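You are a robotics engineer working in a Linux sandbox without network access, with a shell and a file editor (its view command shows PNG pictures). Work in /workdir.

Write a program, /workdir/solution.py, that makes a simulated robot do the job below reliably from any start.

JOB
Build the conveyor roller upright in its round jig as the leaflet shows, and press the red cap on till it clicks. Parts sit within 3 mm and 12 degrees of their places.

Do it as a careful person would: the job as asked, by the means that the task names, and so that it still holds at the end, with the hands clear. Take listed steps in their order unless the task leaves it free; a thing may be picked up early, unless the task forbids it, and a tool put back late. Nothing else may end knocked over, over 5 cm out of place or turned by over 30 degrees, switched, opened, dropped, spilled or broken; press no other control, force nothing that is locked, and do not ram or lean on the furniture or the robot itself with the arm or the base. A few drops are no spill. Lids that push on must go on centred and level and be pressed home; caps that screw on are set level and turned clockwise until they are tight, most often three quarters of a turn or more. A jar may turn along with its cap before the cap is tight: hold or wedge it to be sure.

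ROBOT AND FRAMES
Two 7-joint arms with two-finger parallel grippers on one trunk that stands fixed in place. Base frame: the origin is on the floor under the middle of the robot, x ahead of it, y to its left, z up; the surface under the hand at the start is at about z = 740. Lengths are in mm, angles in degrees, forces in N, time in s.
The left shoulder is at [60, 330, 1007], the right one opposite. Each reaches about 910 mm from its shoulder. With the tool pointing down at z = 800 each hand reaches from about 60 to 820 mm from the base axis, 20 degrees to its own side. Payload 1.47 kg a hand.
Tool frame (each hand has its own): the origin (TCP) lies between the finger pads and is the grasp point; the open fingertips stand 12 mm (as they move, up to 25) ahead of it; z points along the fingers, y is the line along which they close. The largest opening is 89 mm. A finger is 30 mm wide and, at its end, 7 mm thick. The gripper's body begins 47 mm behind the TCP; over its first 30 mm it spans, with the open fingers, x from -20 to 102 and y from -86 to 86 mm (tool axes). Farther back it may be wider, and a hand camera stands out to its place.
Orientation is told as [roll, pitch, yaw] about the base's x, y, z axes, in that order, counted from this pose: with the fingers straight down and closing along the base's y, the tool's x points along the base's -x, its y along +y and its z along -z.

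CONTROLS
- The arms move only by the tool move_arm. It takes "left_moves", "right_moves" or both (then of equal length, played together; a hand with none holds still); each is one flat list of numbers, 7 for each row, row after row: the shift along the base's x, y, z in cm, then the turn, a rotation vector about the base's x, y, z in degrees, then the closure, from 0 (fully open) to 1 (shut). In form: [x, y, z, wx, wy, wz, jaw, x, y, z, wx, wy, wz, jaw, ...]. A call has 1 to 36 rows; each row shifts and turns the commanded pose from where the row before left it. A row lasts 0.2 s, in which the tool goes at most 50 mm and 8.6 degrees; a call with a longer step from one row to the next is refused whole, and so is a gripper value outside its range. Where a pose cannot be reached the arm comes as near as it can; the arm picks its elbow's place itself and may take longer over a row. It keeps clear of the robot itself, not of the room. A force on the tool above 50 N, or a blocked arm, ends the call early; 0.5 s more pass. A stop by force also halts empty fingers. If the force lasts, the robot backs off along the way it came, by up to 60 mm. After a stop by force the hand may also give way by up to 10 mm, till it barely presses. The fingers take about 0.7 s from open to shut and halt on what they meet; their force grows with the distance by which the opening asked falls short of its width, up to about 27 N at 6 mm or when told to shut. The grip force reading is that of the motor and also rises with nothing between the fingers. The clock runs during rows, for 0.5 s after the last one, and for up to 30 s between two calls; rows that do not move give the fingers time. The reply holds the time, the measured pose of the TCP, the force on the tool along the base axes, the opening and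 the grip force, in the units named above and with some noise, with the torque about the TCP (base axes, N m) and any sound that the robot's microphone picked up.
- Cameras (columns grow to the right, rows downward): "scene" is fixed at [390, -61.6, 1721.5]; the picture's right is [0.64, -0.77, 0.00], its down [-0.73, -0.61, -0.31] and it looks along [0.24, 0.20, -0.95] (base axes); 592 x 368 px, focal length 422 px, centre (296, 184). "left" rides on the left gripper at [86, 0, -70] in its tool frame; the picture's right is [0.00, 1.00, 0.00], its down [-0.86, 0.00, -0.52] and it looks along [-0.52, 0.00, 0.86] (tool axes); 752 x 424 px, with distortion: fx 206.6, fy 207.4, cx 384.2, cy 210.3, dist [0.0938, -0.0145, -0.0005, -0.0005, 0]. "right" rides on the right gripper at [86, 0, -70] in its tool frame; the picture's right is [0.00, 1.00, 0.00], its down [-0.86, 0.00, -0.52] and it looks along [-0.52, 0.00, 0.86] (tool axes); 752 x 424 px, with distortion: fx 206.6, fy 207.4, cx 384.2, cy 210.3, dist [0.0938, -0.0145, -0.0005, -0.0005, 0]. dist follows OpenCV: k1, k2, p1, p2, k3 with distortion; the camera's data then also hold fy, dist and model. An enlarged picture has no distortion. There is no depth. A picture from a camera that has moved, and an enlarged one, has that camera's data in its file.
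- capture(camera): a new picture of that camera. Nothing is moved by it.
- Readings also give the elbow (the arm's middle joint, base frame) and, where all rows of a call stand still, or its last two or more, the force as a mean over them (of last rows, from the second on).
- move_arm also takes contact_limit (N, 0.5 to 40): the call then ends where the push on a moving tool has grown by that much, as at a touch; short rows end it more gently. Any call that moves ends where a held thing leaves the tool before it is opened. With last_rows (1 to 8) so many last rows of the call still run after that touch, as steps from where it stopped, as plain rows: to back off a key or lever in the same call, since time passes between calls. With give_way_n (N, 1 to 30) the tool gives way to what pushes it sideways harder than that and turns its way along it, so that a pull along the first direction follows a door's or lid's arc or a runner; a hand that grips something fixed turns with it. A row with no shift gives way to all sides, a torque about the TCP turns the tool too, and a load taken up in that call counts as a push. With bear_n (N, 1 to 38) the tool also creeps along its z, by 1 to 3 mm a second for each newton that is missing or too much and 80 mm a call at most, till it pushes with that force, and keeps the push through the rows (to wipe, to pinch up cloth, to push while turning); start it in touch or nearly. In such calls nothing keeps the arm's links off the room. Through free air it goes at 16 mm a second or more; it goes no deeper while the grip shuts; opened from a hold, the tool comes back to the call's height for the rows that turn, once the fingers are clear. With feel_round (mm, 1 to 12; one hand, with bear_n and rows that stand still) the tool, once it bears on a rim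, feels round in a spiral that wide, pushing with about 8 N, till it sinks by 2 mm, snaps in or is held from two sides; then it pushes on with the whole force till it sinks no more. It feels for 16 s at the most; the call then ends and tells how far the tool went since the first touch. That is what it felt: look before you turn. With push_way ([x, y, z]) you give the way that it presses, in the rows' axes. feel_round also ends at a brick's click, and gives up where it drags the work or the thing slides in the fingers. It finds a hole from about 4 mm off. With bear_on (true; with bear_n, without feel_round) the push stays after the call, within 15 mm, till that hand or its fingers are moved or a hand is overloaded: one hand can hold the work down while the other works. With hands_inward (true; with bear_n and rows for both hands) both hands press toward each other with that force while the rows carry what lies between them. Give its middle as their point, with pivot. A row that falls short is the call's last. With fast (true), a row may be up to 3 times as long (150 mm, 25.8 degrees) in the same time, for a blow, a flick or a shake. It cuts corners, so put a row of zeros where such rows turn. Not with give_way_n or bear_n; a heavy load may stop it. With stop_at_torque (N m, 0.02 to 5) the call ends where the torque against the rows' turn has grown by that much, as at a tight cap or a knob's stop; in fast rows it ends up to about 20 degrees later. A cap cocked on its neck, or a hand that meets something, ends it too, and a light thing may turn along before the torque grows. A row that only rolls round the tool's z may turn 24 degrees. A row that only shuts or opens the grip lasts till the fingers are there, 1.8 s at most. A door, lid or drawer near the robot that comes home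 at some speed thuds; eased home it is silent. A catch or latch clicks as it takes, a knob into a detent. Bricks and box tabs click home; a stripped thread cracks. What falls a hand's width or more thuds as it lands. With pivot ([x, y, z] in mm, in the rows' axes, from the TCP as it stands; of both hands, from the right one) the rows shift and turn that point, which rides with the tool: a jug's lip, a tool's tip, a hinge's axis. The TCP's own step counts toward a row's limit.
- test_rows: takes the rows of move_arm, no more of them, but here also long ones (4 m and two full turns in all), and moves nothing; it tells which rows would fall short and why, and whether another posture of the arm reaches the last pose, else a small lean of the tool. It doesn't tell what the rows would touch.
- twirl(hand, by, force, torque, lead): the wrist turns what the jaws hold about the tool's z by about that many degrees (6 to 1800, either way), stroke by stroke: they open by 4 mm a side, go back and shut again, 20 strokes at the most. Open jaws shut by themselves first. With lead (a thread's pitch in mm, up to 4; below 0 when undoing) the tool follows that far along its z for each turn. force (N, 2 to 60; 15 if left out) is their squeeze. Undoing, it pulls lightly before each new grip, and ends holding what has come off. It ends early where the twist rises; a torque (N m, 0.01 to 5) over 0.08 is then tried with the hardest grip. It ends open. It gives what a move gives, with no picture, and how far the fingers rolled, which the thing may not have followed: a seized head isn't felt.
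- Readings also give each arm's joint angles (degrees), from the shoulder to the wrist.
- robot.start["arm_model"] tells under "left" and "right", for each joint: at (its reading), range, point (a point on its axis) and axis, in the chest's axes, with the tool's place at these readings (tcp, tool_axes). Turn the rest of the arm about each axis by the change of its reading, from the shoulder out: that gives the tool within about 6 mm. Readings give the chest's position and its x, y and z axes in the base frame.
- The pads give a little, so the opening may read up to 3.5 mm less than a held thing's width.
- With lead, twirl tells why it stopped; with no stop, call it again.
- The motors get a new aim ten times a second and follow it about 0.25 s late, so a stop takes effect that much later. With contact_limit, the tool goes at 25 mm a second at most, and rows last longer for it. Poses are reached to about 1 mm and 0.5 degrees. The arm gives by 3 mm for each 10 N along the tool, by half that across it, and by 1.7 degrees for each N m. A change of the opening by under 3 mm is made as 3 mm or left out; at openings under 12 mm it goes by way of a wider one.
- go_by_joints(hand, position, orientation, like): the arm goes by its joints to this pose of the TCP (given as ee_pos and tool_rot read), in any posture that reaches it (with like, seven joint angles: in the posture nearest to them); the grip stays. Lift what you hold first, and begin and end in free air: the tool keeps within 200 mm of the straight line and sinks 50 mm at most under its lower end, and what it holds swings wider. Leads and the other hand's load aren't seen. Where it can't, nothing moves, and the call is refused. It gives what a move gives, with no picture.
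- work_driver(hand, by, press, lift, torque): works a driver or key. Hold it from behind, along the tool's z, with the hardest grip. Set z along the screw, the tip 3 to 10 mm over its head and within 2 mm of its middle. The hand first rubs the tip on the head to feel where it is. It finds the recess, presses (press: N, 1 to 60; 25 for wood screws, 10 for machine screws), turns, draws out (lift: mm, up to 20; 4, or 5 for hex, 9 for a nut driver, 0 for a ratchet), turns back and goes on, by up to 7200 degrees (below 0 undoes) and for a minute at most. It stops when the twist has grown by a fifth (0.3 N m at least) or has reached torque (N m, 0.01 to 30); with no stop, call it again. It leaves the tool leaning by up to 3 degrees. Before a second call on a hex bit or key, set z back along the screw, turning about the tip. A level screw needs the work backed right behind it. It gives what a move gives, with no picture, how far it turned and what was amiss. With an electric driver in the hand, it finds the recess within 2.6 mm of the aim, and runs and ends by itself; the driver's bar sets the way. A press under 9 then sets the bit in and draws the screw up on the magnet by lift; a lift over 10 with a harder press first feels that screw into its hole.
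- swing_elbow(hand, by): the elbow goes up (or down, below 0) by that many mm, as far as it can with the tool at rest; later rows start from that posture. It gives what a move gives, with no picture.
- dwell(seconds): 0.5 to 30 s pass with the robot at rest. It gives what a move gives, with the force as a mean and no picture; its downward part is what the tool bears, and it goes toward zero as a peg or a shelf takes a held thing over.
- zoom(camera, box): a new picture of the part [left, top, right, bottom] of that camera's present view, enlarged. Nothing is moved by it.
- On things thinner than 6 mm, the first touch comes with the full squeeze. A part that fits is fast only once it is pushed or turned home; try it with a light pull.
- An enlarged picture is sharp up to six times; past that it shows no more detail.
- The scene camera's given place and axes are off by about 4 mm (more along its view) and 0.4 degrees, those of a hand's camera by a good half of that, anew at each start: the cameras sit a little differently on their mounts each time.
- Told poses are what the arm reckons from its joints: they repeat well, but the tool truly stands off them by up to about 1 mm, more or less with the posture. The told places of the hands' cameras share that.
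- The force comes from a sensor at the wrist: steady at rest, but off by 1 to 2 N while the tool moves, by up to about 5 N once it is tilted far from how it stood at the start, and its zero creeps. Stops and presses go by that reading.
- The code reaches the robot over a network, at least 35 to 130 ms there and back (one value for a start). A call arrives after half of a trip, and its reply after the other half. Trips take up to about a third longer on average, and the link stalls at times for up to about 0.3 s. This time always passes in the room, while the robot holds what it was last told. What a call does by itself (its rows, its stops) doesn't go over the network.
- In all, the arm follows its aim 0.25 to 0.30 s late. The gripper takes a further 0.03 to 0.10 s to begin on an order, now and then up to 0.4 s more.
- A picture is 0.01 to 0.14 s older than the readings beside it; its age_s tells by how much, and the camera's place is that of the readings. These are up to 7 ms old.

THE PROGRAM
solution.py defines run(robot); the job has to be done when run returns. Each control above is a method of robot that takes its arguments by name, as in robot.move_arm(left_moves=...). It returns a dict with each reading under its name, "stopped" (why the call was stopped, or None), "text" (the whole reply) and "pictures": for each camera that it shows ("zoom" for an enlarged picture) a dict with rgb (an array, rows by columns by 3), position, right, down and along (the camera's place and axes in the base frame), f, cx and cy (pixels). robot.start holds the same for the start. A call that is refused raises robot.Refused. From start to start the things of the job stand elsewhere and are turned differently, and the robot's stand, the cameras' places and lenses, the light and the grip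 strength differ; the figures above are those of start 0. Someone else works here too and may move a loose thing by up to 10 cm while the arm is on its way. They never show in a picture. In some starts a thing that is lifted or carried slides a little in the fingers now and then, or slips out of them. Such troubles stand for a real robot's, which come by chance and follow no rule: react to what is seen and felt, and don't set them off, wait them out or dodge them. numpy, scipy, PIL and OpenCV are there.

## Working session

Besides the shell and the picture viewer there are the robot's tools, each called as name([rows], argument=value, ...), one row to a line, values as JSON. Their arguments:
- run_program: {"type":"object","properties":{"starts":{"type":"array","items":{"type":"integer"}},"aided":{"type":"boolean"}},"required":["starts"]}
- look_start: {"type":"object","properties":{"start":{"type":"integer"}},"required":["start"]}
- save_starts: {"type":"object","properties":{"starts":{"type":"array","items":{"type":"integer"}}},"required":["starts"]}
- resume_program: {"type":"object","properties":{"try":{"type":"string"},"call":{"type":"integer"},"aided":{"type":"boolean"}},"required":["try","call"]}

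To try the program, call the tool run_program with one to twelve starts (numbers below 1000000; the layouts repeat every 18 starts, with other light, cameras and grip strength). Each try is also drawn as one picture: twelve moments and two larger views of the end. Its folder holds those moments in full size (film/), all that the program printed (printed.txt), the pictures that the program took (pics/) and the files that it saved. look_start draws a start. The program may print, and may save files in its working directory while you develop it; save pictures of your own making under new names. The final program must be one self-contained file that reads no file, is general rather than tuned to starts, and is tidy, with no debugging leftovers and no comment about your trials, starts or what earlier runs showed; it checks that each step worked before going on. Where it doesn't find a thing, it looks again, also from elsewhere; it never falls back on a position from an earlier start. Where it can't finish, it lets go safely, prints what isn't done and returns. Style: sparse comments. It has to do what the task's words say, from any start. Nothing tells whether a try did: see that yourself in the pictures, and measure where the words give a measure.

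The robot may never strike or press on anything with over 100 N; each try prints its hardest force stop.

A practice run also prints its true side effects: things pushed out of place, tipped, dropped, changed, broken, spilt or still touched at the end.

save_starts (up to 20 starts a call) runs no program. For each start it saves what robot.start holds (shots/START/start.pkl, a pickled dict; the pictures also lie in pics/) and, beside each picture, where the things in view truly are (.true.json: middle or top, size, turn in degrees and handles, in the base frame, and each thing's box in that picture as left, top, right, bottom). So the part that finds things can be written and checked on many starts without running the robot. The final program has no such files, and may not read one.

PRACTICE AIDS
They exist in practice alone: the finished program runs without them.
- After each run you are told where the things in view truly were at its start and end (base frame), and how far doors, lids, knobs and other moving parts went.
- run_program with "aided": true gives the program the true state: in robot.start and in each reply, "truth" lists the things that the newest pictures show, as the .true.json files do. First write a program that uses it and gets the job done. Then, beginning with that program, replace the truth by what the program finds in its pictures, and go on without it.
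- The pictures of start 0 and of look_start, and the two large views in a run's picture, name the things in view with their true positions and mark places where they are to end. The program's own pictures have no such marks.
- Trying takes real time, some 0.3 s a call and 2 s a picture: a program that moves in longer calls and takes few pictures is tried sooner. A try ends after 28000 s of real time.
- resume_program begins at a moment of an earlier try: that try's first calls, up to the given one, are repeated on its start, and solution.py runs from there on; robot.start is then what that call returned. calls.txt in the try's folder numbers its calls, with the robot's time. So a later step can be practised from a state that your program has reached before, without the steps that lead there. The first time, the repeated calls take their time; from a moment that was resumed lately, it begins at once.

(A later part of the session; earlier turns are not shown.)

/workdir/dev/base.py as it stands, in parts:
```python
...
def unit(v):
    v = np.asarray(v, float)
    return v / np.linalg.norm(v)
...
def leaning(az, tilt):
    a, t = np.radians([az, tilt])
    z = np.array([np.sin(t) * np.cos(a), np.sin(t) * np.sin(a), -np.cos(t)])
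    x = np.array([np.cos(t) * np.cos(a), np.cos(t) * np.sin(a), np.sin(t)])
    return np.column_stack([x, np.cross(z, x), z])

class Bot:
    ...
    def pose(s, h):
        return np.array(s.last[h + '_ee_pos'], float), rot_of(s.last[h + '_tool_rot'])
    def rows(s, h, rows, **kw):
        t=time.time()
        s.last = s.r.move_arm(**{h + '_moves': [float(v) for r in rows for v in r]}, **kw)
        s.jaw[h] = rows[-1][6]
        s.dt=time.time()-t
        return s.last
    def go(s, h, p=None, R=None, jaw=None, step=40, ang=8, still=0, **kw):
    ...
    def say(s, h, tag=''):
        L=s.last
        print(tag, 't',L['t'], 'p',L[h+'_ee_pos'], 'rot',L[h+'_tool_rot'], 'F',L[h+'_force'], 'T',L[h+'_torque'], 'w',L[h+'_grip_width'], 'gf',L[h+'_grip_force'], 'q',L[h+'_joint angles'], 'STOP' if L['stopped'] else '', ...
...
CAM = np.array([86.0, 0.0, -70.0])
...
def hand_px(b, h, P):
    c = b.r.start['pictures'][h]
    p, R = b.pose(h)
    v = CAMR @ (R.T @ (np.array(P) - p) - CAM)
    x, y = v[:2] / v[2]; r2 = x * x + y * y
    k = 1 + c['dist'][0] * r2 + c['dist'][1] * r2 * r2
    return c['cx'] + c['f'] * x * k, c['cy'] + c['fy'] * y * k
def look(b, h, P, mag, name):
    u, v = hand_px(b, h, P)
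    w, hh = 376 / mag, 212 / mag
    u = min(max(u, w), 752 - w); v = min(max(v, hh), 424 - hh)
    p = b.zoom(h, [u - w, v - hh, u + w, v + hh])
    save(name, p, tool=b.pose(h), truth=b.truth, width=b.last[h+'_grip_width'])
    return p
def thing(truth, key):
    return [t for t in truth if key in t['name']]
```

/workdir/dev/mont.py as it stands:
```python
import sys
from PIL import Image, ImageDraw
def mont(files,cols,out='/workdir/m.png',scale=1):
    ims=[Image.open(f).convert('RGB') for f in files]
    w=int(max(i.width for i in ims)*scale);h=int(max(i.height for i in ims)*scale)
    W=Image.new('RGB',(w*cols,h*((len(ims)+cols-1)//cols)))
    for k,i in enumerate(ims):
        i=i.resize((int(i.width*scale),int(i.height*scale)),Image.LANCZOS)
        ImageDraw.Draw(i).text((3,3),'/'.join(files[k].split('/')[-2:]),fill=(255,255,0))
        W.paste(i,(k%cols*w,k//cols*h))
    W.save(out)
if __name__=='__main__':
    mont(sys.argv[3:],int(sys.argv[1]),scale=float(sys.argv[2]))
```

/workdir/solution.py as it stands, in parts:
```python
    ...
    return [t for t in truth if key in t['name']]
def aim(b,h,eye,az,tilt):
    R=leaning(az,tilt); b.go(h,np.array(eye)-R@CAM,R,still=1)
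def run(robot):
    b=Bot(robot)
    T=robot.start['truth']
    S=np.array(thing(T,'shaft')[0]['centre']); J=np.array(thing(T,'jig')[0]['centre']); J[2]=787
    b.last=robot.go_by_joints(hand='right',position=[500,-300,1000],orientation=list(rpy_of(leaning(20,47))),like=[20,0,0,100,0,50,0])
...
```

```bash
cd /workdir/runs/007_start0; grep '^\[-\?0' printed.txt | cut -c1-85; python3 ../../dev/mont.py 3 0.85 pre.png held.png own1.png own6.png obs1.png obs4.png obs4b.png film/11*
```

```text
[0, 0, 0] t 9.2 p [599.6, -13.2, 839.7] rot [0.0, -22.1, 90.0] F [0.1, 0.0, 0.2] T [0
[0.3, 0, 0] t 10.0 p [599.6, -13.1, 839.8] rot [0.0, -22.1, 90.0] F [0.3, -0.1, 0.0] 
[0.3, 0, 0] t 10.8 p [600.4, -12.5, 839.6] rot [0.0, -22.1, 90.0] F [0.4, 0.0, 0.3] T
[0.3, 0, 0] t 11.6 p [600.4, -12.6, 839.6] rot [0.0, -22.1, 90.0] F [0.3, 0.1, 0.1] T
[0.3, 0, 0] t 12.4 p [600.4, -12.6, 839.7] rot [0.0, -22.1, 90.0] F [0.2, -0.2, 0.3] 
[0.3, 0, 0] t 13.2 p [601.0, -13.4, 839.8] rot [0.0, -22.1, 90.0] F [0.0, -0.1, 0.2] 
[0.3, 0, 0] t 14.0 p [601.5, -12.6, 840.0] rot [-0.1, -22.1, 90.0] F [-0.1, 0.2, 0.1]
[0.3, 0, 0] t 14.8 p [601.4, -12.8, 840.0] rot [0.0, -22.1, 90.0] F [-0.1, -0.1, -0.1
[0.3, 0, 0] t 15.5 p [601.4, -12.8, 840.1] rot [0.0, -22.1, 90.0] F [-0.1, 0.0, 0.1] 
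[-0.3, 0, 0] t 16.3 p [601.4, -12.8, 840.1] rot [0.0, -22.1, 90.0] F [0.0, -0.2, 0.2]
[-0.3, 0, 0] t 17.1 p [601.4, -12.8, 840.1] rot [0.0, -22.1, 90.0] F [-0.1, -0.2, 0.1
[-0.3, 0, 0] t 17.9 p [601.4, -12.8, 840.1] rot [0.0, -22.1, 90.0] F [0.0, -0.1, 0.0]
[-0.3, 0, 0] t 18.7 p [600.3, -12.8, 840.0] rot [-0.1, -22.1, 90.0] F [0.0, -0.1, 0.1
[-0.3, 0, 0] t 19.5 p [600.2, -12.8, 839.9] rot [0.0, -22.1, 90.0] F [-0.1, -0.3, 0.0
[-0.3, 0, 0] t 20.3 p [600.2, -12.7, 839.9] rot [0.0, -22.1, 90.0] F [0.0, -0.3, 0.0]
[-0.3, 0, 0] t 21.1 p [600.2, -12.7, 840.0] rot [0.0, -22.1, 90.0] F [0.0, -0.1, 0.0]
[-0.3, 0, 0] t 21.9 p [600.2, -12.8, 840.0] rot [0.0, -22.1, 90.0] F [-0.1, -0.2, 0.2
[0, 0.3, 0] t 22.7 p [600.2, -12.8, 840.0] rot [0.0, -22.1, 90.0] F [-0.2, -0.2, -0.1
[0, 0.3, 0] t 23.5 p [599.6, -12.2, 840.1] rot [-0.1, -22.1, 90.0] F [0.0, -0.2, 0.3]
[0, 0.3, 0] t 24.3 p [599.5, -12.2, 839.7] rot [0.0, -22.1, 90.0] F [0.2, -0.3, 0.2] 
[0, 0.3, 0] t 25.1 p [599.5, -12.2, 839.8] rot [0.0, -22.1, 90.0] F [0.1, -0.5, 0.1] 
[0, 0.3, 0] t 25.9 p [599.5, -12.2, 839.8] rot [0.0, -22.1, 90.0] F [0.1, -0.3, 0.0] 
[0, 0.3, 0] t 26.7 p [599.5, -10.4, 840.2] rot [0.0, -22.1, 90.0] F [0.0, -0.3, 0.0] 
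[0, -0.3, 0] t 27.4 p [599.5, -10.6, 840.2] rot [0.0, -22.1, 90.0] F [0.1, -0.3, 0.1]
[0, -0.3, 0] t 28.2 p [599.6, -12.1, 840.0] rot [-0.1, -22.1, 90.0] F [-0.1, -0.2, -0
[0, -0.3, 0] t 29.0 p [599.6, -12.0, 840.0] rot [0.0, -22.1, 90.0] F [0.2, -0.2, 0.0]
[0, -0.3, 0] t 29.8 p [599.6, -12.0, 840.0] rot [0.0, -22.1, 90.0] F [0.0, 0.0, -0.1]
[0, -0.3, 0] t 30.6 p [599.6, -12.0, 840.0] rot [0.0, -22.1, 90.0] F [-0.1, -0.3, 0.2
[0, -0.3, 0] t 31.4 p [599.4, -13.6, 839.7] rot [0.0, -22.1, 90.0] F [-0.2, -0.4, 0.3
[0, 0, 0.3] t 32.2 p [599.6, -13.6, 840.0] rot [0.0, -22.1, 90.0] F [0.1, -0.4, 0.3] 
[0, 0, 0.3] t 33.0 p [599.6, -13.6, 840.0] rot [0.0, -22.1, 90.0] F [-0.1, -0.1, 0.2]
[0, 0, 0.3] t 33.8 p [599.6, -13.5, 841.1] rot [0.0, -22.1, 90.0] F [-0.1, -0.4, 0.1]
[0, 0, 0.3] t 34.6 p [599.6, -13.5, 841.0] rot [0.0, -22.1, 90.0] F [-0.2, -0.5, -0.1
[0, 0, 0.3] t 35.4 p [599.6, -13.5, 841.0] rot [0.0, -22.1, 90.0] F [0.1, -0.5, 0.0] 
[0, 0, -0.3] t 36.2 p [599.6, -13.5, 841.0] rot [0.0, -22.1, 90.0] F [-0.1, -0.3, 0.0
[0, 0, -0.3] t 37.0 p [599.6, -13.5, 841.0] rot [0.0, -22.1, 90.0] F [0.2, -0.3, 0.1]
[0, 0, -0.3] t 37.8 p [599.6, -13.5, 841.0] rot [0.0, -22.1, 90.0] F [0.0, -0.4, -0.2
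[0, 0, -0.3] t 38.6 p [599.4, -13.4, 840.0] rot [0.0, -22.1, 90.0] F [-0.1, -0.3, 0.1
[0, 0, -0.3] t 39.4 p [599.4, -13.4, 840.1] rot [0.0, -22.1, 90.0] F [-0.1, -0.4, 0.1
```

View /workdir/m.png

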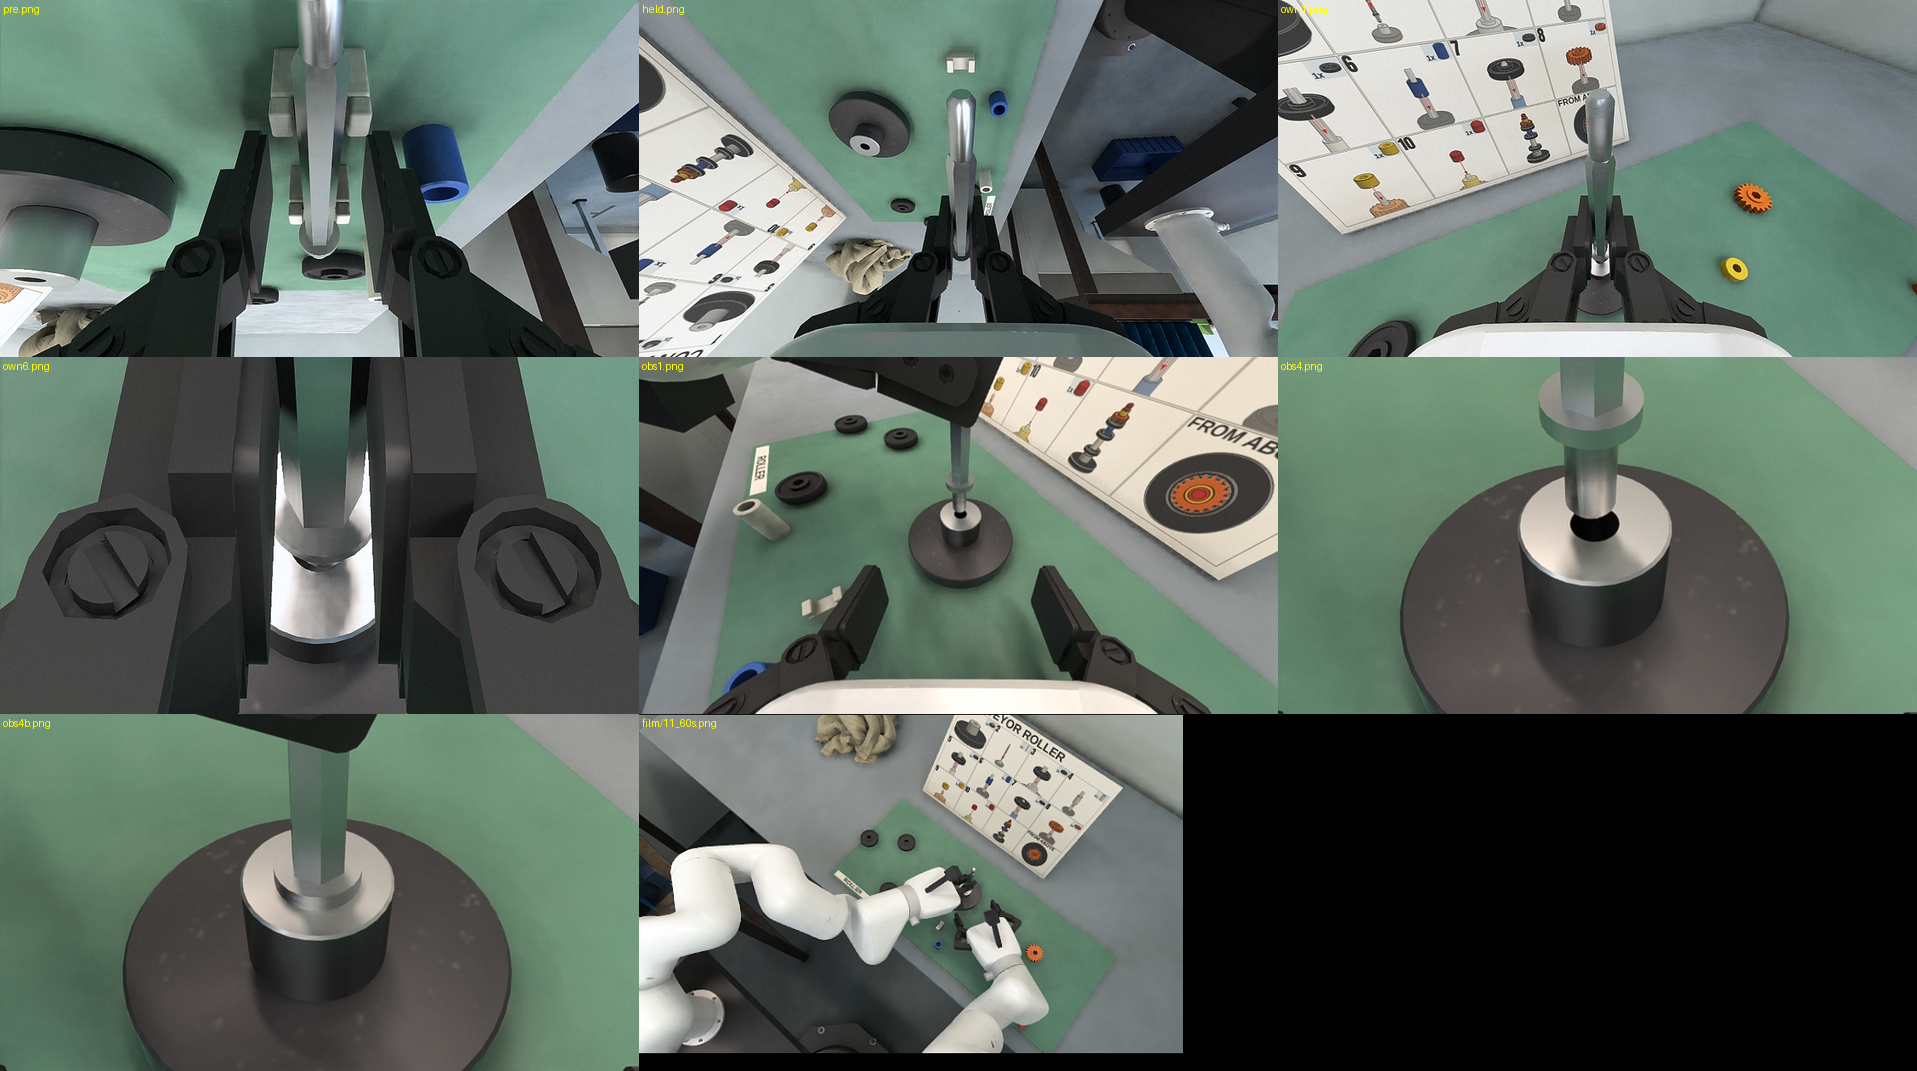

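```bash
cd /workdir/dev; tail -4 ../runs/007_start0/calls.txt; python3 - <<'EOF'
s=open('base.py').read()
s=s.replace("c = b.r.start['pictures'][h]","c = dict(f=206.6,fy=207.4,cx=384.2,cy=210.3,dist=[.0938,-.0145])")
s+='''
def aim(b,h,eye,az,tilt):
    R=leaning(az,tilt); b.go(h,np.array(eye)-R@CAM,R,still=1)
def tipz(w):
    return np.interp(w,[0,18,36,53,71,89],[25,25,24,22,18.5,12])
'''
open('base.py','w').write(s)
EOF
cat > e4.py <<'EOF'
def run(robot):
    b=Bot(robot)
    J=np.array([709,32,787.]); TIP=J+[0,0,143]
    p,R=b.pose('right'); b.go('right',p+[-60,-100,80]);b.go('right',[520,-280,950],leaning(20,47))
    b.go('left',jaw=1-30/89,still=2); b.say('left','open')
    p,R=b.pose('left'); b.go('left',p-60*unit([R[0,2],R[1,2],0]));b.go('left',p-60*unit([R[0,2],R[1,2],0])+[0,0,150],jaw=0)
    az=-25
    for i,d in enumerate([[0,0,150],[0,0,90],[-25,12,150],[12,25,150]]):
        aim(b,'left',TIP+d,az,47); b.say('left','view')
        look(b,'left',TIP,6,f'tip{i}')
    print(thing(b.truth,'shaft'))
    W=np.array([588,185,746.])
    aim(b,'left',W+[0,0,330],-15,47)
    aim(b,'left',W+[0,0,175],-15,47)
    look(b,'left',W+[0,0,14],4,'wheel')
    R=leaning(-15,47)
    corner=np.array([-15,0,tipz(50)])
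    pg=W+[0,0,1.0]-R@corner
    b.go('left',pg+[0,0,20],R,jaw=1-66/89,still=2)
    b.go('left',pg-[0,0,8],R,contact_limit=3,step=2); b.say('left','touch'); print('corner z',(b.pose('left')[0]+R@[-15,0,tipz(66)]))
    b.go('left',pg,R,still=1); b.say('left','at')
    look(b,'left',W+[0,0,14],3,'wheel_pre')
    b.go('left',jaw=1,still=2); b.say('left','shut')
    b.go('left',pg+[0,0,60],R); b.say('left','up')
    look(b,'left',W+[0,0,74],3,'wheel_held')
    b.go('left',pg+[0,0,205],R); 
    b.go('left',TIP+[0,0,10]-R@corner,R,still=2); b.say('left','over')
    look(b,'left',TIP+[0,0,20],3,'over3');look(b,'left',TIP+[0,0,20],6,'over6')
    aim(b,'right',TIP+[-150*.5,-150*.866,30],60,85); b.say('right','observer')
    look(b,'right',TIP,3,'obs')
EOF
cat base.py e4.py > ../solution.py
```

```text
55 55.7 s zoom
56 55.9 s zoom
57 59.8 s move_arm
58 59.8 s zoom
```

resume_program(try="007_start0", call=57, aided=true)

```text
start 0: the program ran to its end; ended at 95 s after 29 calls; force stops 0; side effects: roller wheel0 is still touched; picture: runs/008_start0/film.png
truly, at the start (base frame, mm): round roller jig middle [709.0, 32.0, 766.0], turned -38.0 degrees; six-sided roller shaft middle [600.0, -11.0, 767.0], turned -100.0 degrees; black conveyor wheel middle [588.0, 185.0, 753.0], turned 178.0 degrees; long white spacer middle [561.0, 131.0, 764.0], turned -30.0 degrees; black conveyor wheel middle [668.0, 326.0, 753.0], turned -9.0 degrees; short blue spacer middle [560.0, -2.0, 757.0], turned -66.0 degrees; black conveyor wheel middle [724.0, 240.0, 753.0], turned -76.0 degrees; orange drive gear middle [698.0, -197.0, 754.0], turned -39.0 degrees; yellow bearing bush middle [643.0, -101.0, 753.0], turned 134.0 degrees; red retaining cap middle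 [541.0, -271.0, 753.0], turned -119.0 degrees; roller kit board middle [675.0, -10.0, 754.0], turned -90.0 degrees; blue resist-coated plate middle [222.0, 610.0, 1052.0], turned -90.0 degrees
truly, at the end (base frame, mm): round roller jig middle [709.0, 32.0, 766.0], turned -38.0 degrees; six-sided roller shaft middle [709.0, 32.0, 847.0], turned -24.0 degrees; black conveyor wheel middle [708.0, 31.0, 945.0], turned 178.0 degrees; long white spacer middle [561.0, 131.0, 764.0], turned -30.0 degrees; black conveyor wheel middle [668.0, 326.0, 753.0], turned -9.0 degrees; short blue spacer middle [560.0, -2.0, 757.0], turned -67.0 degrees; black conveyor wheel middle [724.0, 240.0, 753.0], turned -76.0 degrees; orange drive gear middle [698.0, -197.0, 754.0], turned -39.0 degrees; yellow bearing bush middle [643.0, -101.0, 753.0], turned 134.0 degrees; red retaining cap middle [541.0, -271.0, 753.0], turned -119.0 degrees; roller kit board middle [675.0, -10.0, 754.0], turned -90.0 degrees; conveyor roller leaflet middle [977.0, 103.0, 873.0], turned -90.0 degrees
open t 65.5 p [697.3, 37.8, 850.2] rot [0.5, 68.2, 156.1] F [0.3, 0.4, 0.7] T [0.03, 0.11, -0.07] w 30.4 gf 0.2 q [7.8, 50.4, 22.9, 111.6, 6.7, -48.6, -21.1]   
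view t 69.3 p [702.3, 35.0, 969.2] rot [0.3, 47.3, 155.5] F [0.5, 0.3, 0.8] T [0.02, 0.13, -0.05] w 88.8 gf 0.0 q [38.7, 25.1, -12.0, 106.0, 32.1, 2.5, -26.1]   
view t 70.8 p [702.6, 35.3, 909.9] rot [-0.3, 46.7, 154.6] F [0.7, 0.0, 0.4] T [0.02, 0.1, -0.03] w 88.8 gf 0.1 q [29.5, 30.9, -0.5, 106.6, 34.3, -5.0, -31.5]   
view t 72.2 p [677.2, 47.8, 968.4] rot [0.0, 47.1, 155.4] F [0.5, 0.0, 0.8] T [0.05, 0.13, -0.03] w 88.8 gf 0.0 q [38.3, 20.3, -10.8, 113.1, 31.7, -0.1, -26.5]   
view t 73.6 p [714.3, 59.2, 969.7] rot [0.0, 47.1, 154.8] F [0.3, 0.0, 0.7] T [0.03, 0.11, -0.03] w 88.8 gf 0.1 q [31.2, 24.8, -6.5, 105.4, 32.4, 3.3, -30.3]   
[{'name': 'six-sided roller shaft', 'centre': [709.0, 32.0, 847.0], 'size': [18.0, 18.0, 165.0], 'yaw': -24.0, 'tilt': 0, 'foot_top_z': [765.0, 930.0]}]
touch t 82.4 p [582.2, 186.3, 770.6] rot [-0.1, 47.3, 164.9] F [0.6, 0.3, 1.1] T [-0.01, 0.12, -0.03] w 65.9 gf 0.0 q [31.4, 36.1, -18.4, 141.5, -9.0, -44.2, 15.3] STOP stopped in row 15 (left hand): the force on the tool changed by as much as was asked; the commanded pose now lies on the row's line, as far along as the tool got 
corner z [586.07443126 185.26184927 746.34967085]
at t 83.4 p [582.0, 185.8, 773.7] rot [0.0, 47.0, 165.0] F [0.8, 0.2, 0.6] T [0.01, 0.16, -0.05] w 65.9 gf 0.0 q [31.3, 35.1, -18.4, 141.7, -9.3, -43.2, 15.2]   
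shut t 85.0 p [581.9, 186.1, 773.5] rot [0.0, 47.0, 165.0] F [0.6, 0.2, 0.7] T [0.0, 0.15, -0.06] w 48.3 gf 26.6 q [31.4, 35.2, -18.4, 141.7, -9.3, -43.2, 15.2]   
up t 86.0 p [581.6, 187.0, 833.1] rot [0.0, 46.9, 164.9] F [0.8, 0.0, 1.0] T [0.05, 0.19, -0.03] w 48.3 gf 26.7 q [32.2, 22.2, -19.8, 145.3, -10.7, -34.0, 13.4]   
over t 91.2 p [702.5, 33.2, 965.4] rot [-0.1, 47.0, 164.7] F [0.5, 0.3, 0.1] T [-0.01, 0.09, -0.05] w 48.3 gf 26.9 q [14.4, 25.5, 8.7, 102.1, -54.7, 9.6, 56.4]   
observer t 94.9 p [664.5, -43.3, 868.9] rot [3.3, 85.0, -116.7] F [0.3, 0.0, 0.0] T [0.0, 0.01, 0.01] w 88.8 gf 0.1 q [40.9, 42.4, -32.8, 112.9, 135.8, 78.5, -144.5]
```

```bash
cd /workdir/runs/008_start0; python3 ../../dev/mont.py 3 0.85 tip?.png wheel.png wheel_pre.png wheel_held.png over3.png over6.png obs.png
```

```text
(no output)
```

View /workdir/m.png

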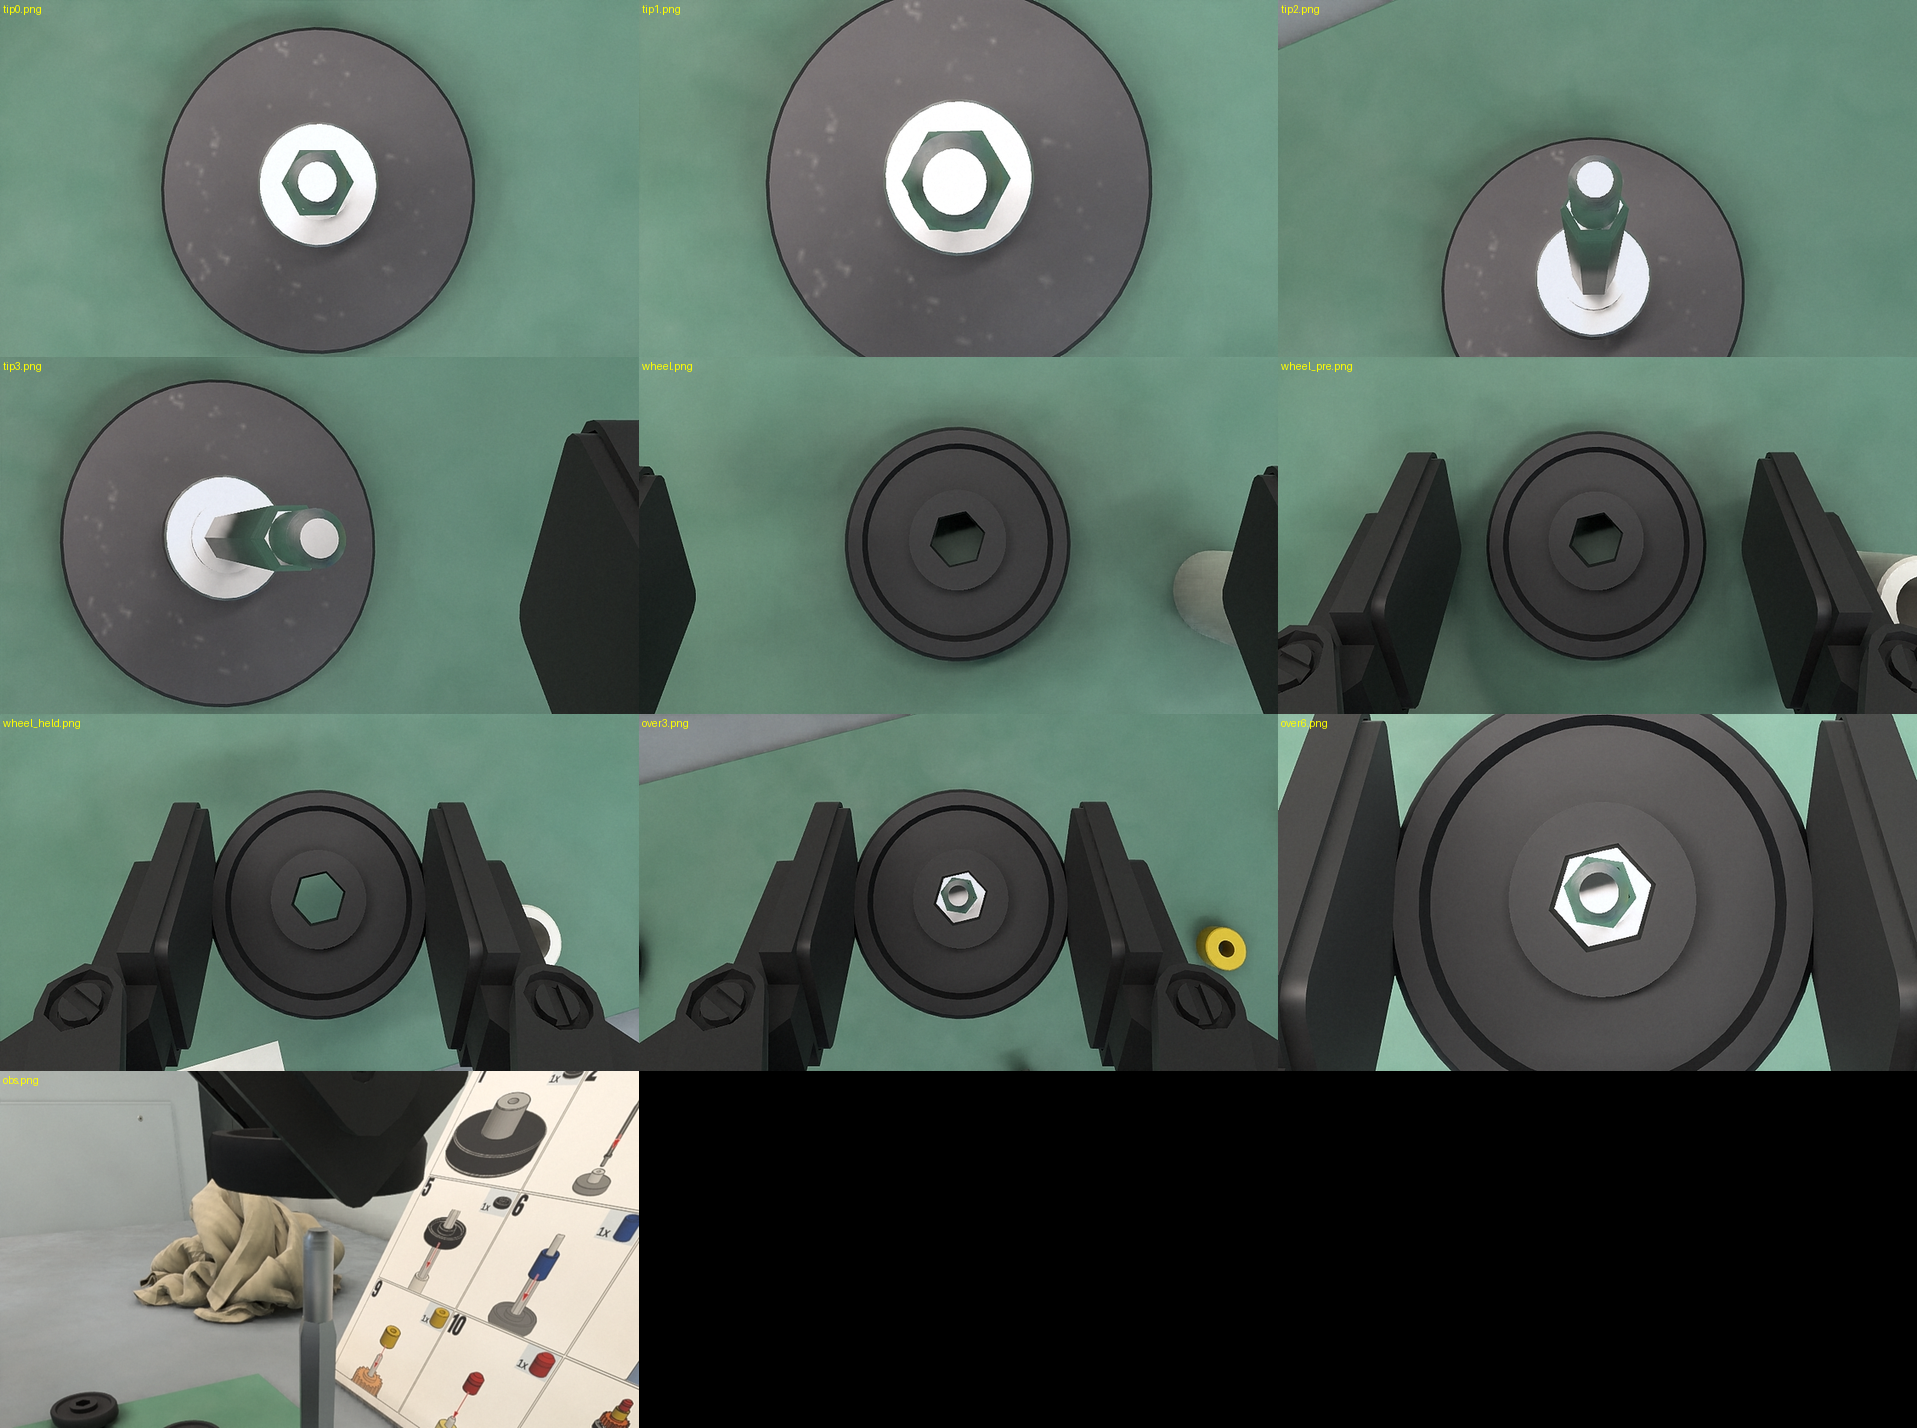

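```bash
cd /workdir/dev; tail -5 ../runs/008_start0/calls.txt; cat >> base.py <<'EOF'
def tr(b,*keys):
    for k in keys:
        for t in thing(b.last.get('truth') or [],k):
            if np.hypot(t['centre'][0]-709,t['centre'][1]-32)<30: print('      ',t['name'],t['centre'],'yaw',t['yaw'],'tilt',t['tilt'])
def sh(b,h,tag):
    L=b.last
    print(tag,L[h+'_ee_pos'],L[h+'_tool_rot'],'F',L.get(h+'_mean force',L[h+'_force']),'T',L[h+'_torque'],L[h+'_grip_width'],(L['stopped'] or '')[:90])
    extra=[k for k in L if not k.startswith(('left_','right_','chest','left j','right j')) and k not in('t','text','stopped','truth','pictures')]
    if extra: print('   EXTRA',{k:L[k] for k in extra})
EOF
cat > e5.py <<'EOF'
def run(robot):
    b=Bot(robot); h='left'; b.jaw['right']=0
    TIP=np.array([709,32,930.])
    Z=[0]*6+[1]
    b.rows(h,[[.04,.04,-2.2,0,0,0,1]],contact_limit=4); sh(b,h,'pin');tr(b,'wheel','shaft')
    for i in range(14):
        b.rows(h,[[0,0,-.15,0,0,0,1],Z,Z]); sh(b,h,'dn');tr(b,'wheel','shaft')
        if b.last['left_force'][2]>8: break
    look(b,'right',TIP,3,'obs');look(b,h,TIP,6,'own')
    p,R=b.pose(h); piv=np.array([709,32,p[2]])-p
    for i in range(10):
        b.rows(h,[[0,0,0,0,0,-3,1],Z,Z],pivot=list(np.array([709,32,p[2]])-b.pose(h)[0])); sh(b,h,'turn');tr(b,'wheel','shaft')
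    look(b,'right',TIP,3,'obs2');look(b,h,TIP,6,'own2')
EOF
cat base.py e5.py > ../solution.py
```

```text
82 91.2 s move_arm
83 91.3 s zoom
84 91.5 s zoom
85 94.9 s move_arm
86 95.0 s zoom
```

resume_program(try="008_start0", call=86, aided=true)

```text
start 0: the program ran to its end; ended at 125 s after 28 calls; force stops 0; side effects: roller wheel0 is still touched; picture: runs/009_start0/film.png
truly, at the start (base frame, mm): round roller jig middle [709.0, 32.0, 766.0], turned -38.0 degrees; six-sided roller shaft middle [600.0, -11.0, 767.0], turned -100.0 degrees; black conveyor wheel middle [588.0, 185.0, 753.0], turned 178.0 degrees; long white spacer middle [561.0, 131.0, 764.0], turned -30.0 degrees; black conveyor wheel middle [668.0, 326.0, 753.0], turned -9.0 degrees; short blue spacer middle [560.0, -2.0, 757.0], turned -66.0 degrees; black conveyor wheel middle [724.0, 240.0, 753.0], turned -76.0 degrees; orange drive gear middle [698.0, -197.0, 754.0], turned -39.0 degrees; yellow bearing bush middle [643.0, -101.0, 753.0], turned 134.0 degrees; red retaining cap middle [541.0, -271.0, 753.0], turned -119.0 degrees; roller kit board middle [675.0, -10.0, 754.0], turned -90.0 degrees; blue resist-coated plate middle [222.0, 610.0, 1052.0], turned -90.0 degrees
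truly, at the end (base frame, mm): round roller jig middle [709.0, 32.0, 766.0], turned -38.0 degrees; six-sided roller shaft middle [709.0, 32.0, 848.0], turned -23.0 degrees; black conveyor wheel middle [709.0, 32.0, 904.0], turned 148.0 degrees; long white spacer middle [561.0, 131.0, 764.0], turned -30.0 degrees; black conveyor wheel middle [668.0, 326.0, 753.0], turned -9.0 degrees; short blue spacer middle [560.0, -2.0, 757.0], turned -67.0 degrees; black conveyor wheel middle [724.0, 240.0, 753.0], turned -76.0 degrees; orange drive gear middle [698.0, -197.0, 754.0], turned -39.0 degrees; yellow bearing bush middle [643.0, -101.0, 753.0], turned 134.0 degrees; roller kit board middle [675.0, -10.0, 754.0], turned -90.0 degrees; conveyor roller leaflet middle [977.0, 103.0, 873.0], turned -90.0 degrees
1, 931.9] [0.0, 47.6, 164.7] F [-0.11, 0.59, 9.06] T [0.03, 0.16, -0.04] 48.3 
       black conveyor wheel [710.0, 31.0, 912.0] yaw 178.0 tilt 1
       six-sided roller shaft [709.0, 31.0, 848.0] yaw -23.0 tilt 1
turn [704.0, 33.0, 931.6] [-0.1, 47.8, 161.9] F [-0.04, 0.45, 9.03] T [0.01, 0.1, -0.05] 48.3 
       black conveyor wheel [710.0, 31.0, 912.0] yaw 175.0 tilt 1
       six-sided roller shaft [710.0, 31.0, 848.0] yaw -24.0 tilt 1
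turn [704.0, 33.3, 931.4] [-0.2, 47.3, 158.8] F [0.03, 0.48, 8.26] T [0.0, 0.07, -0.05] 48.3 
       black conveyor wheel [710.0, 31.0, 911.0] yaw 172.0 tilt 0
       six-sided roller shaft [710.0, 31.0, 848.0] yaw -23.0 tilt 1
turn [703.7, 34.0, 931.1] [-0.3, 47.4, 155.6] F [0.05, 0.31, 7.88] T [0.03, 0.08, -0.04] 48.3 
       black conveyor wheel [710.0, 31.0, 911.0] yaw 169.0 tilt 0
       six-sided roller shaft [709.0, 31.0, 848.0] yaw -23.0 tilt 0
turn [703.3, 35.0, 924.0] [-0.3, 47.1, 152.8] F [0.32, 0.19, 4.45] T [0.07, 0.14, -0.02] 48.3 
       black conveyor wheel [709.0, 32.0, 904.0] yaw 166.0 tilt 0
       six-sided roller shaft [709.0, 32.0, 847.0] yaw -23.0 tilt 0
turn [703.6, 35.1, 924.3] [-0.4, 47.1, 149.7] F [0.58, 0.08, 0.54] T [0.01, 0.13, -0.06] 48.3 
       black conveyor wheel [709.0, 31.0, 904.0] yaw 163.0 tilt 0
       six-sided roller shaft [709.0, 32.0, 848.0] yaw -23.0 tilt 0
turn [703.8, 35.5, 924.2] [-0.5, 47.2, 146.6] F [0.54, 0.17, 0.69] T [0.07, 0.15, -0.03] 48.3 
       black conveyor wheel [709.0, 32.0, 904.0] yaw 160.0 tilt 0
       six-sided roller shaft [709.0, 32.0, 847.0] yaw -23.0 tilt 0
turn [704.1, 35.3, 923.9] [0.1, 47.1, 144.0] F [0.65, 0.04, 0.57] T [0.03, 0.12, -0.06] 48.3 
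       black conveyor wheel [709.0, 31.0, 904.0] yaw 157.0 tilt 0
       six-sided roller shaft [709.0, 32.0, 848.0] yaw -23.0 tilt 0
turn [703.9, 36.3, 923.7] [0.0, 47.0, 140.9] F [0.63, 0.07, 0.68] T [0.05, 0.15, -0.07] 48.3 
       black conveyor wheel [709.0, 32.0, 904.0] yaw 154.0 tilt 0
       six-sided roller shaft [709.0, 32.0, 847.0] yaw -23.0 tilt 0
turn [704.4, 36.4, 924.0] [-0.2, 47.0, 137.8] F [0.61, 0.11, 0.62] T [0.04, 0.14, -0.08] 48.3 
       black conveyor wheel [709.0, 32.0, 904.0] yaw 151.0 tilt 0
       six-sided roller shaft [709.0, 32.0, 848.0] yaw -22.0 tilt 0
turn [704.2, 36.2, 924.3] [-0.3, 47.0, 134.8] F [0.58, 0.22, 0.56] T [0.04, 0.11, -0.06] 48.3 
       black conveyor wheel [709.0, 32.0, 904.0] yaw 148.0 tilt 0
       six-sided roller shaft [709.0, 32.0, 848.0] yaw -23.0 tilt 0
```

```bash
cd /workdir/runs/009_start0; head -32 printed.txt | cut -c1-170; cd ../../dev; cat > e6.py <<'EOF'
def run(robot):
    b=Bot(robot); h='left'; b.jaw['right']=0
    TIP=np.array([709,32,930.])
    Z=[0]*6+[1]
    for i in range(12):
        b.rows(h,[[0,0,0,0,0,-3,1],Z,Z],pivot=list(np.array([709,32,900])-b.pose(h)[0])) if i<4 else b.rows(h,[[0,0,0,0,0,3,1],Z,Z],pivot=list(np.array([709,32,900])-b.pose(h)[0])) ; sh(b,h,'turn');tr(b,'wheel','shaft')
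    for i in range(9):
        b.rows(h,[[0,0,-1,0,0,0,1],Z,Z],contact_limit=5); sh(b,h,'dn');tr(b,'wheel','shaft')
    look(b,'right',TIP,2,'obs');look(b,h,TIP,2,'own')
    for i in range(8):
        b.rows(h,[[0,0,-.2,0,0,0,1],Z,Z],contact_limit=3); sh(b,h,'dn');tr(b,'wheel','shaft')
        if b.last['stopped']: break
    look(b,'right',TIP,2,'obs2');look(b,h,TIP,2,'own2')
    b.go(h,jaw=.2,still=3);sh(b,h,'open');tr(b,'wheel','shaft')
    b.rows(h,[[0,0,4,0,0,0,.2]]*5);sh(b,h,'up');tr(b,'wheel','shaft')
    look(b,h,TIP,6,'own3')
EOF
cat base.py e6.py > ../solution.py; tail -1 ../runs/009_start0/calls.txt
```

```text
pin [702.9, 33.6, 944.1] [-0.1, 47.0, 164.7] F [0.3, -0.1, 0.6] T [0.04, 0.13, 0.0] 48.3 
       black conveyor wheel [709.0, 31.0, 924.0] yaw 178.0 tilt 0
       six-sided roller shaft [709.0, 32.0, 847.0] yaw -24.0 tilt 0
dn [703.1, 33.9, 941.7] [-0.1, 47.0, 164.7] F [0.49, 0.15, 0.45] T [-0.01, 0.11, -0.03] 48.3 
       black conveyor wheel [709.0, 32.0, 921.0] yaw 178.0 tilt 0
       six-sided roller shaft [709.0, 32.0, 847.0] yaw -24.0 tilt 0
dn [703.2, 34.0, 940.7] [-0.1, 47.0, 164.7] F [0.52, 0.19, 0.53] T [0.01, 0.13, -0.03] 48.3 
       black conveyor wheel [709.0, 32.0, 920.0] yaw 178.0 tilt 0
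       six-sided roller shaft [709.0, 32.0, 847.0] yaw -24.0 tilt 0
dn [703.1, 33.9, 939.6] [-0.1, 47.0, 164.7] F [0.48, 0.2, 0.41] T [0.0, 0.11, -0.04] 48.3 
       black conveyor wheel [709.0, 32.0, 919.0] yaw 178.0 tilt 0
       six-sided roller shaft [709.0, 32.0, 847.0] yaw -24.0 tilt 0
dn [703.2, 33.5, 937.3] [-0.1, 47.0, 164.7] F [0.3, 0.04, 0.51] T [0.01, 0.12, -0.02] 48.3 
       black conveyor wheel [709.0, 32.0, 917.0] yaw 178.0 tilt 0
       six-sided roller shaft [709.0, 32.0, 847.0] yaw -24.0 tilt 0
dn [703.0, 33.9, 936.3] [-0.1, 47.0, 164.7] F [0.46, 0.16, 0.42] T [0.0, 0.13, -0.04] 48.3 
       black conveyor wheel [709.0, 32.0, 916.0] yaw 178.0 tilt 0
       six-sided roller shaft [709.0, 32.0, 847.0] yaw -24.0 tilt 0
dn [703.0, 33.8, 934.3] [-0.1, 47.0, 164.7] F [0.38, 0.09, 0.46] T [0.0, 0.1, -0.03] 48.3 
       black conveyor wheel [709.0, 32.0, 914.0] yaw 178.0 tilt 0
       six-sided roller shaft [709.0, 32.0, 847.0] yaw -24.0 tilt 0
dn [703.0, 33.8, 933.0] [-0.1, 47.0, 164.7] F [0.52, -0.04, 0.61] T [0.02, 0.14, -0.02] 48.3 
       black conveyor wheel [709.0, 32.0, 913.0] yaw 178.0 tilt 0
       six-sided roller shaft [709.0, 32.0, 847.0] yaw -24.0 tilt 0
dn [703.0, 34.0, 931.9] [-0.1, 47.0, 164.7] F [0.56, 0.02, 0.66] T [0.01, 0.15, -0.04] 48.3 
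       black conveyor wheel [709.0, 32.0, 912.0] yaw 178.0 tilt 0
       six-sided roller shaft [709.0, 32.0, 847.0] yaw -24.0 tilt 0
dn [703.1, 33.8, 931.7] [-0.1, 47.1, 164.8] F [0.37, 0.18, 3.17] T [0.04, 0.15, -0.01] 48.3 
       black conveyor wheel [709.0, 32.0, 912.0] yaw 178.0 tilt 0
       six-sided roller shaft [709.0, 32.0, 848.0] yaw -24.0 tilt 0
dn [703.6, 33.4, 931.9] [0.0, 47.2, 164.8] F [0.39, 0.36, 4.28] T [0.01, 0.14, -0.04] 48.3 
       black conveyor wheel [710.0, 31.0, 912.0] yaw 178.0 tilt 0
114 125.2 s zoom
```

resume_program(try="009_start0", call=114, aided=true)

```text
start 0: the program ran to its end; ended at 166 s after 36 calls; force stops 0; side effects: none; picture: runs/010_start0/film.png
truly, at the start (base frame, mm): round roller jig middle [709.0, 32.0, 766.0], turned -38.0 degrees; six-sided roller shaft middle [600.0, -11.0, 767.0], turned -100.0 degrees; black conveyor wheel middle [588.0, 185.0, 753.0], turned 178.0 degrees; long white spacer middle [561.0, 131.0, 764.0], turned -30.0 degrees; black conveyor wheel middle [668.0, 326.0, 753.0], turned -9.0 degrees; short blue spacer middle [560.0, -2.0, 757.0], turned -66.0 degrees; black conveyor wheel middle [724.0, 240.0, 753.0], turned -76.0 degrees; orange drive gear middle [698.0, -197.0, 754.0], turned -39.0 degrees; yellow bearing bush middle [643.0, -101.0, 753.0], turned 134.0 degrees; red retaining cap middle [541.0, -271.0, 753.0], turned -119.0 degrees; roller kit board middle [675.0, -10.0, 754.0], turned -90.0 degrees; blue resist-coated plate middle [222.0, 610.0, 1052.0], turned -90.0 degrees
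truly, at the end (base frame, mm): round roller jig middle [709.0, 32.0, 766.0], turned -38.0 degrees; six-sided roller shaft middle [709.0, 32.0, 847.0], turned -27.0 degrees; black conveyor wheel middle [709.0, 32.0, 798.0], turned 160.0 degrees; long white spacer middle [561.0, 131.0, 764.0], turned -30.0 degrees; black conveyor wheel middle [668.0, 326.0, 753.0], turned -9.0 degrees; short blue spacer middle [560.0, -2.0, 757.0], turned -67.0 degrees; black conveyor wheel middle [724.0, 240.0, 753.0], turned -76.0 degrees; orange drive gear middle [698.0, -197.0, 754.0], turned -39.0 degrees; yellow bearing bush middle [643.0, -101.0, 753.0], turned 134.0 degrees; roller kit board middle [675.0, -10.0, 754.0], turned -90.0 degrees; conveyor roller leaflet middle [977.0, 103.0, 873.0], turned -90.0 degrees
tilt 0
dn [703.6, 35.5, 833.7] [-0.5, 47.1, 146.5] F [0.63, 0.45, 0.58] T [0.02, 0.12, -0.06] 48.3 
       black conveyor wheel [709.0, 32.0, 814.0] yaw 160.0 tilt 0
       six-sided roller shaft [709.0, 32.0, 847.0] yaw -27.0 tilt 0
dn [703.6, 35.6, 831.6] [-0.5, 47.1, 146.5] F [0.52, 0.19, 0.43] T [0.02, 0.13, -0.06] 48.3 
       black conveyor wheel [709.0, 32.0, 811.0] yaw 160.0 tilt 0
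       six-sided roller shaft [709.0, 32.0, 847.0] yaw -27.0 tilt 0
dn [703.6, 35.7, 830.6] [-0.5, 47.1, 146.5] F [0.59, 0.26, 0.56] T [0.01, 0.13, -0.07] 48.3 
       black conveyor wheel [709.0, 32.0, 810.0] yaw 160.0 tilt 0
       six-sided roller shaft [709.0, 32.0, 847.0] yaw -27.0 tilt 0
dn [703.6, 35.6, 828.1] [-0.4, 47.1, 146.5] F [0.44, 0.31, 0.6] T [0.04, 0.13, -0.05] 48.3 
       black conveyor wheel [709.0, 32.0, 808.0] yaw 160.0 tilt 0
       six-sided roller shaft [709.0, 32.0, 847.0] yaw -27.0 tilt 0
dn [703.6, 35.7, 825.8] [-0.5, 47.1, 146.5] F [0.59, 0.21, 0.59] T [0.04, 0.15, -0.07] 48.3 
       black conveyor wheel [709.0, 32.0, 806.0] yaw 160.0 tilt 0
       six-sided roller shaft [709.0, 32.0, 847.0] yaw -27.0 tilt 0
dn [703.5, 35.9, 823.8] [-0.5, 47.1, 146.5] F [0.6, 0.25, 0.58] T [0.01, 0.09, -0.06] 48.3 
       black conveyor wheel [709.0, 32.0, 804.0] yaw 160.0 tilt 0
       six-sided roller shaft [709.0, 32.0, 847.0] yaw -27.0 tilt 0
dn [703.7, 35.6, 821.9] [-0.5, 47.1, 146.5] F [0.55, 0.36, 0.46] T [0.02, 0.12, -0.06] 48.3 
       black conveyor wheel [709.0, 32.0, 802.0] yaw 160.0 tilt 0
       six-sided roller shaft [709.0, 32.0, 847.0] yaw -27.0 tilt 0
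dn [703.6, 35.6, 819.7] [-0.5, 47.1, 146.5] F [0.44, 0.29, 0.51] T [0.0, 0.09, -0.05] 48.3 
       black conveyor wheel [709.0, 32.0, 799.0] yaw 160.0 tilt 0
       six-sided roller shaft [709.0, 32.0, 847.0] yaw -27.0 tilt 0
dn [703.8, 35.7, 819.1] [-0.5, 47.2, 146.5] F [0.17, 0.42, 1.72] T [0.01, 0.1, -0.06] 48.3 
       black conveyor wheel [709.0, 32.0, 799.0] yaw 160.0 tilt 0
       six-sided roller shaft [709.0, 32.0, 847.0] yaw -27.0 tilt 0
open [704.6, 37.0, 819.0] [-0.5, 47.3, 146.5] F [1.68, 1.38, 3.28] T [0.01, 0.06, -0.06] 71.2 
       black conveyor wheel [709.0, 32.0, 798.0] yaw 160.0 tilt 1
       six-sided roller shaft [709.0, 32.0, 847.0] yaw -27.0 tilt 1
up [703.6, 35.7, 1018.5] [-0.4, 47.2, 146.5] F [0.6, 0.0, 0.6] T [0.03, 0.12, -0.04] 71.5 
       black conveyor wheel [709.0, 32.0, 798.0] yaw 160.0 tilt 0
       six-sided roller shaft [709.0, 32.0, 847.0] yaw -27.0 tilt 0
```

```bash
cd /workdir/runs/010_start0; head -36 printed.txt | cut -c1-130 | paste - - - | sed 's/  */ /g; s/black conveyor//; s/six-sided roller//'; python3 ../../dev/mont.py 3 0.8 obs.png own.png obs2.png own2.png own3.png
```

```text
turn [705.1, 36.9, 924.2] [-0.4, 47.0, 131.5] F [0.47, 0.27, 0.83] T [0.05, 0.13, -0.07] 48.3 	  wheel [709.0, 32.0, 904.0] yaw 145.0 tilt 0	  shaft [709.0, 32.0, 848.0] yaw -26.0 tilt 0
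turn [705.3, 36.7, 923.9] [-0.5, 47.0, 128.7] F [0.72, 0.33, 0.64] T [0.02, 0.16, -0.11] 48.3 	  wheel [709.0, 31.0, 904.0] yaw 142.0 tilt 0	  shaft [709.0, 32.0, 848.0] yaw -29.0 tilt 0
turn [705.7, 37.6, 924.4] [0.1, 47.0, 125.9] F [0.72, 0.12, 0.67] T [0.07, 0.12, -0.06] 48.3 	 EXTRA {'the left upper arm leant on something, up to 5 N': ''}	  wheel [709.0, 32.0, 904.0] yaw 139.0 tilt 0
  shaft [709.0, 32.0, 847.0] yaw -32.0 tilt 0	turn [705.8, 37.7, 924.1] [-0.3, 47.0, 122.9] F [0.56, -0.05, 0.7] T [0.11, 0.13, -0.04] 48.3 	 EXTRA {'the left upper arm leant on something, up to 8 N': ''}
  wheel [709.0, 32.0, 904.0] yaw 136.0 tilt 0	  shaft [709.0, 32.0, 848.0] yaw -35.0 tilt 0	turn [704.8, 37.3, 924.0] [-0.2, 47.0, 125.7] F [0.63, 0.14, 0.56] T [0.06, 0.1, -0.06] 48.3 
  wheel [709.0, 32.0, 904.0] yaw 139.0 tilt 0	  shaft [709.0, 32.0, 848.0] yaw -35.0 tilt 0	turn [704.8, 37.3, 923.9] [-0.2, 47.0, 128.5] F [0.8, 0.12, 0.38] T [0.06, 0.13, -0.07] 48.3 
  wheel [709.0, 32.0, 904.0] yaw 142.0 tilt 0	  shaft [709.0, 32.0, 847.0] yaw -35.0 tilt 0	turn [705.1, 36.5, 924.0] [-0.2, 46.9, 131.6] F [0.87, 0.25, 0.44] T [0.04, 0.14, -0.09] 48.3 
  wheel [710.0, 32.0, 904.0] yaw 145.0 tilt 0	  shaft [709.0, 32.0, 847.0] yaw -35.0 tilt 0	turn [704.6, 36.9, 924.3] [-0.2, 46.9, 134.7] F [0.65, 0.18, 0.64] T [0.06, 0.15, -0.06] 48.3 
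  wheel [709.0, 32.0, 904.0] yaw 148.0 tilt 0	  shaft [709.0, 32.0, 847.0] yaw -35.0 tilt 0	turn [704.2, 36.5, 924.4] [-0.1, 46.9, 137.7] F [0.6, 0.38, 0.67] T [0.04, 0.16, -0.09] 48.3 
  wheel [709.0, 32.0, 904.0] yaw 151.0 tilt 0	  shaft [709.0, 32.0, 847.0] yaw -35.0 tilt 0	turn [704.1, 35.8, 924.0] [-0.1, 46.9, 140.8] F [0.74, 0.12, 0.52] T [0.05, 0.12, -0.05] 48.3 
  wheel [709.0, 32.0, 904.0] yaw 154.0 tilt 0	  shaft [709.0, 32.0, 847.0] yaw -34.0 tilt 0	turn [703.8, 35.6, 924.3] [-0.6, 47.0, 143.6] F [0.68, 0.21, 0.49] T [0.06, 0.15, -0.05] 48.3 
  wheel [709.0, 32.0, 904.0] yaw 157.0 tilt 0	  shaft [709.0, 32.0, 847.0] yaw -31.0 tilt 0	turn [703.9, 35.4, 924.1] [-0.5, 47.1, 146.5] F [0.6, 0.33, 0.59] T [0.02, 0.14, -0.07] 48.3 
```

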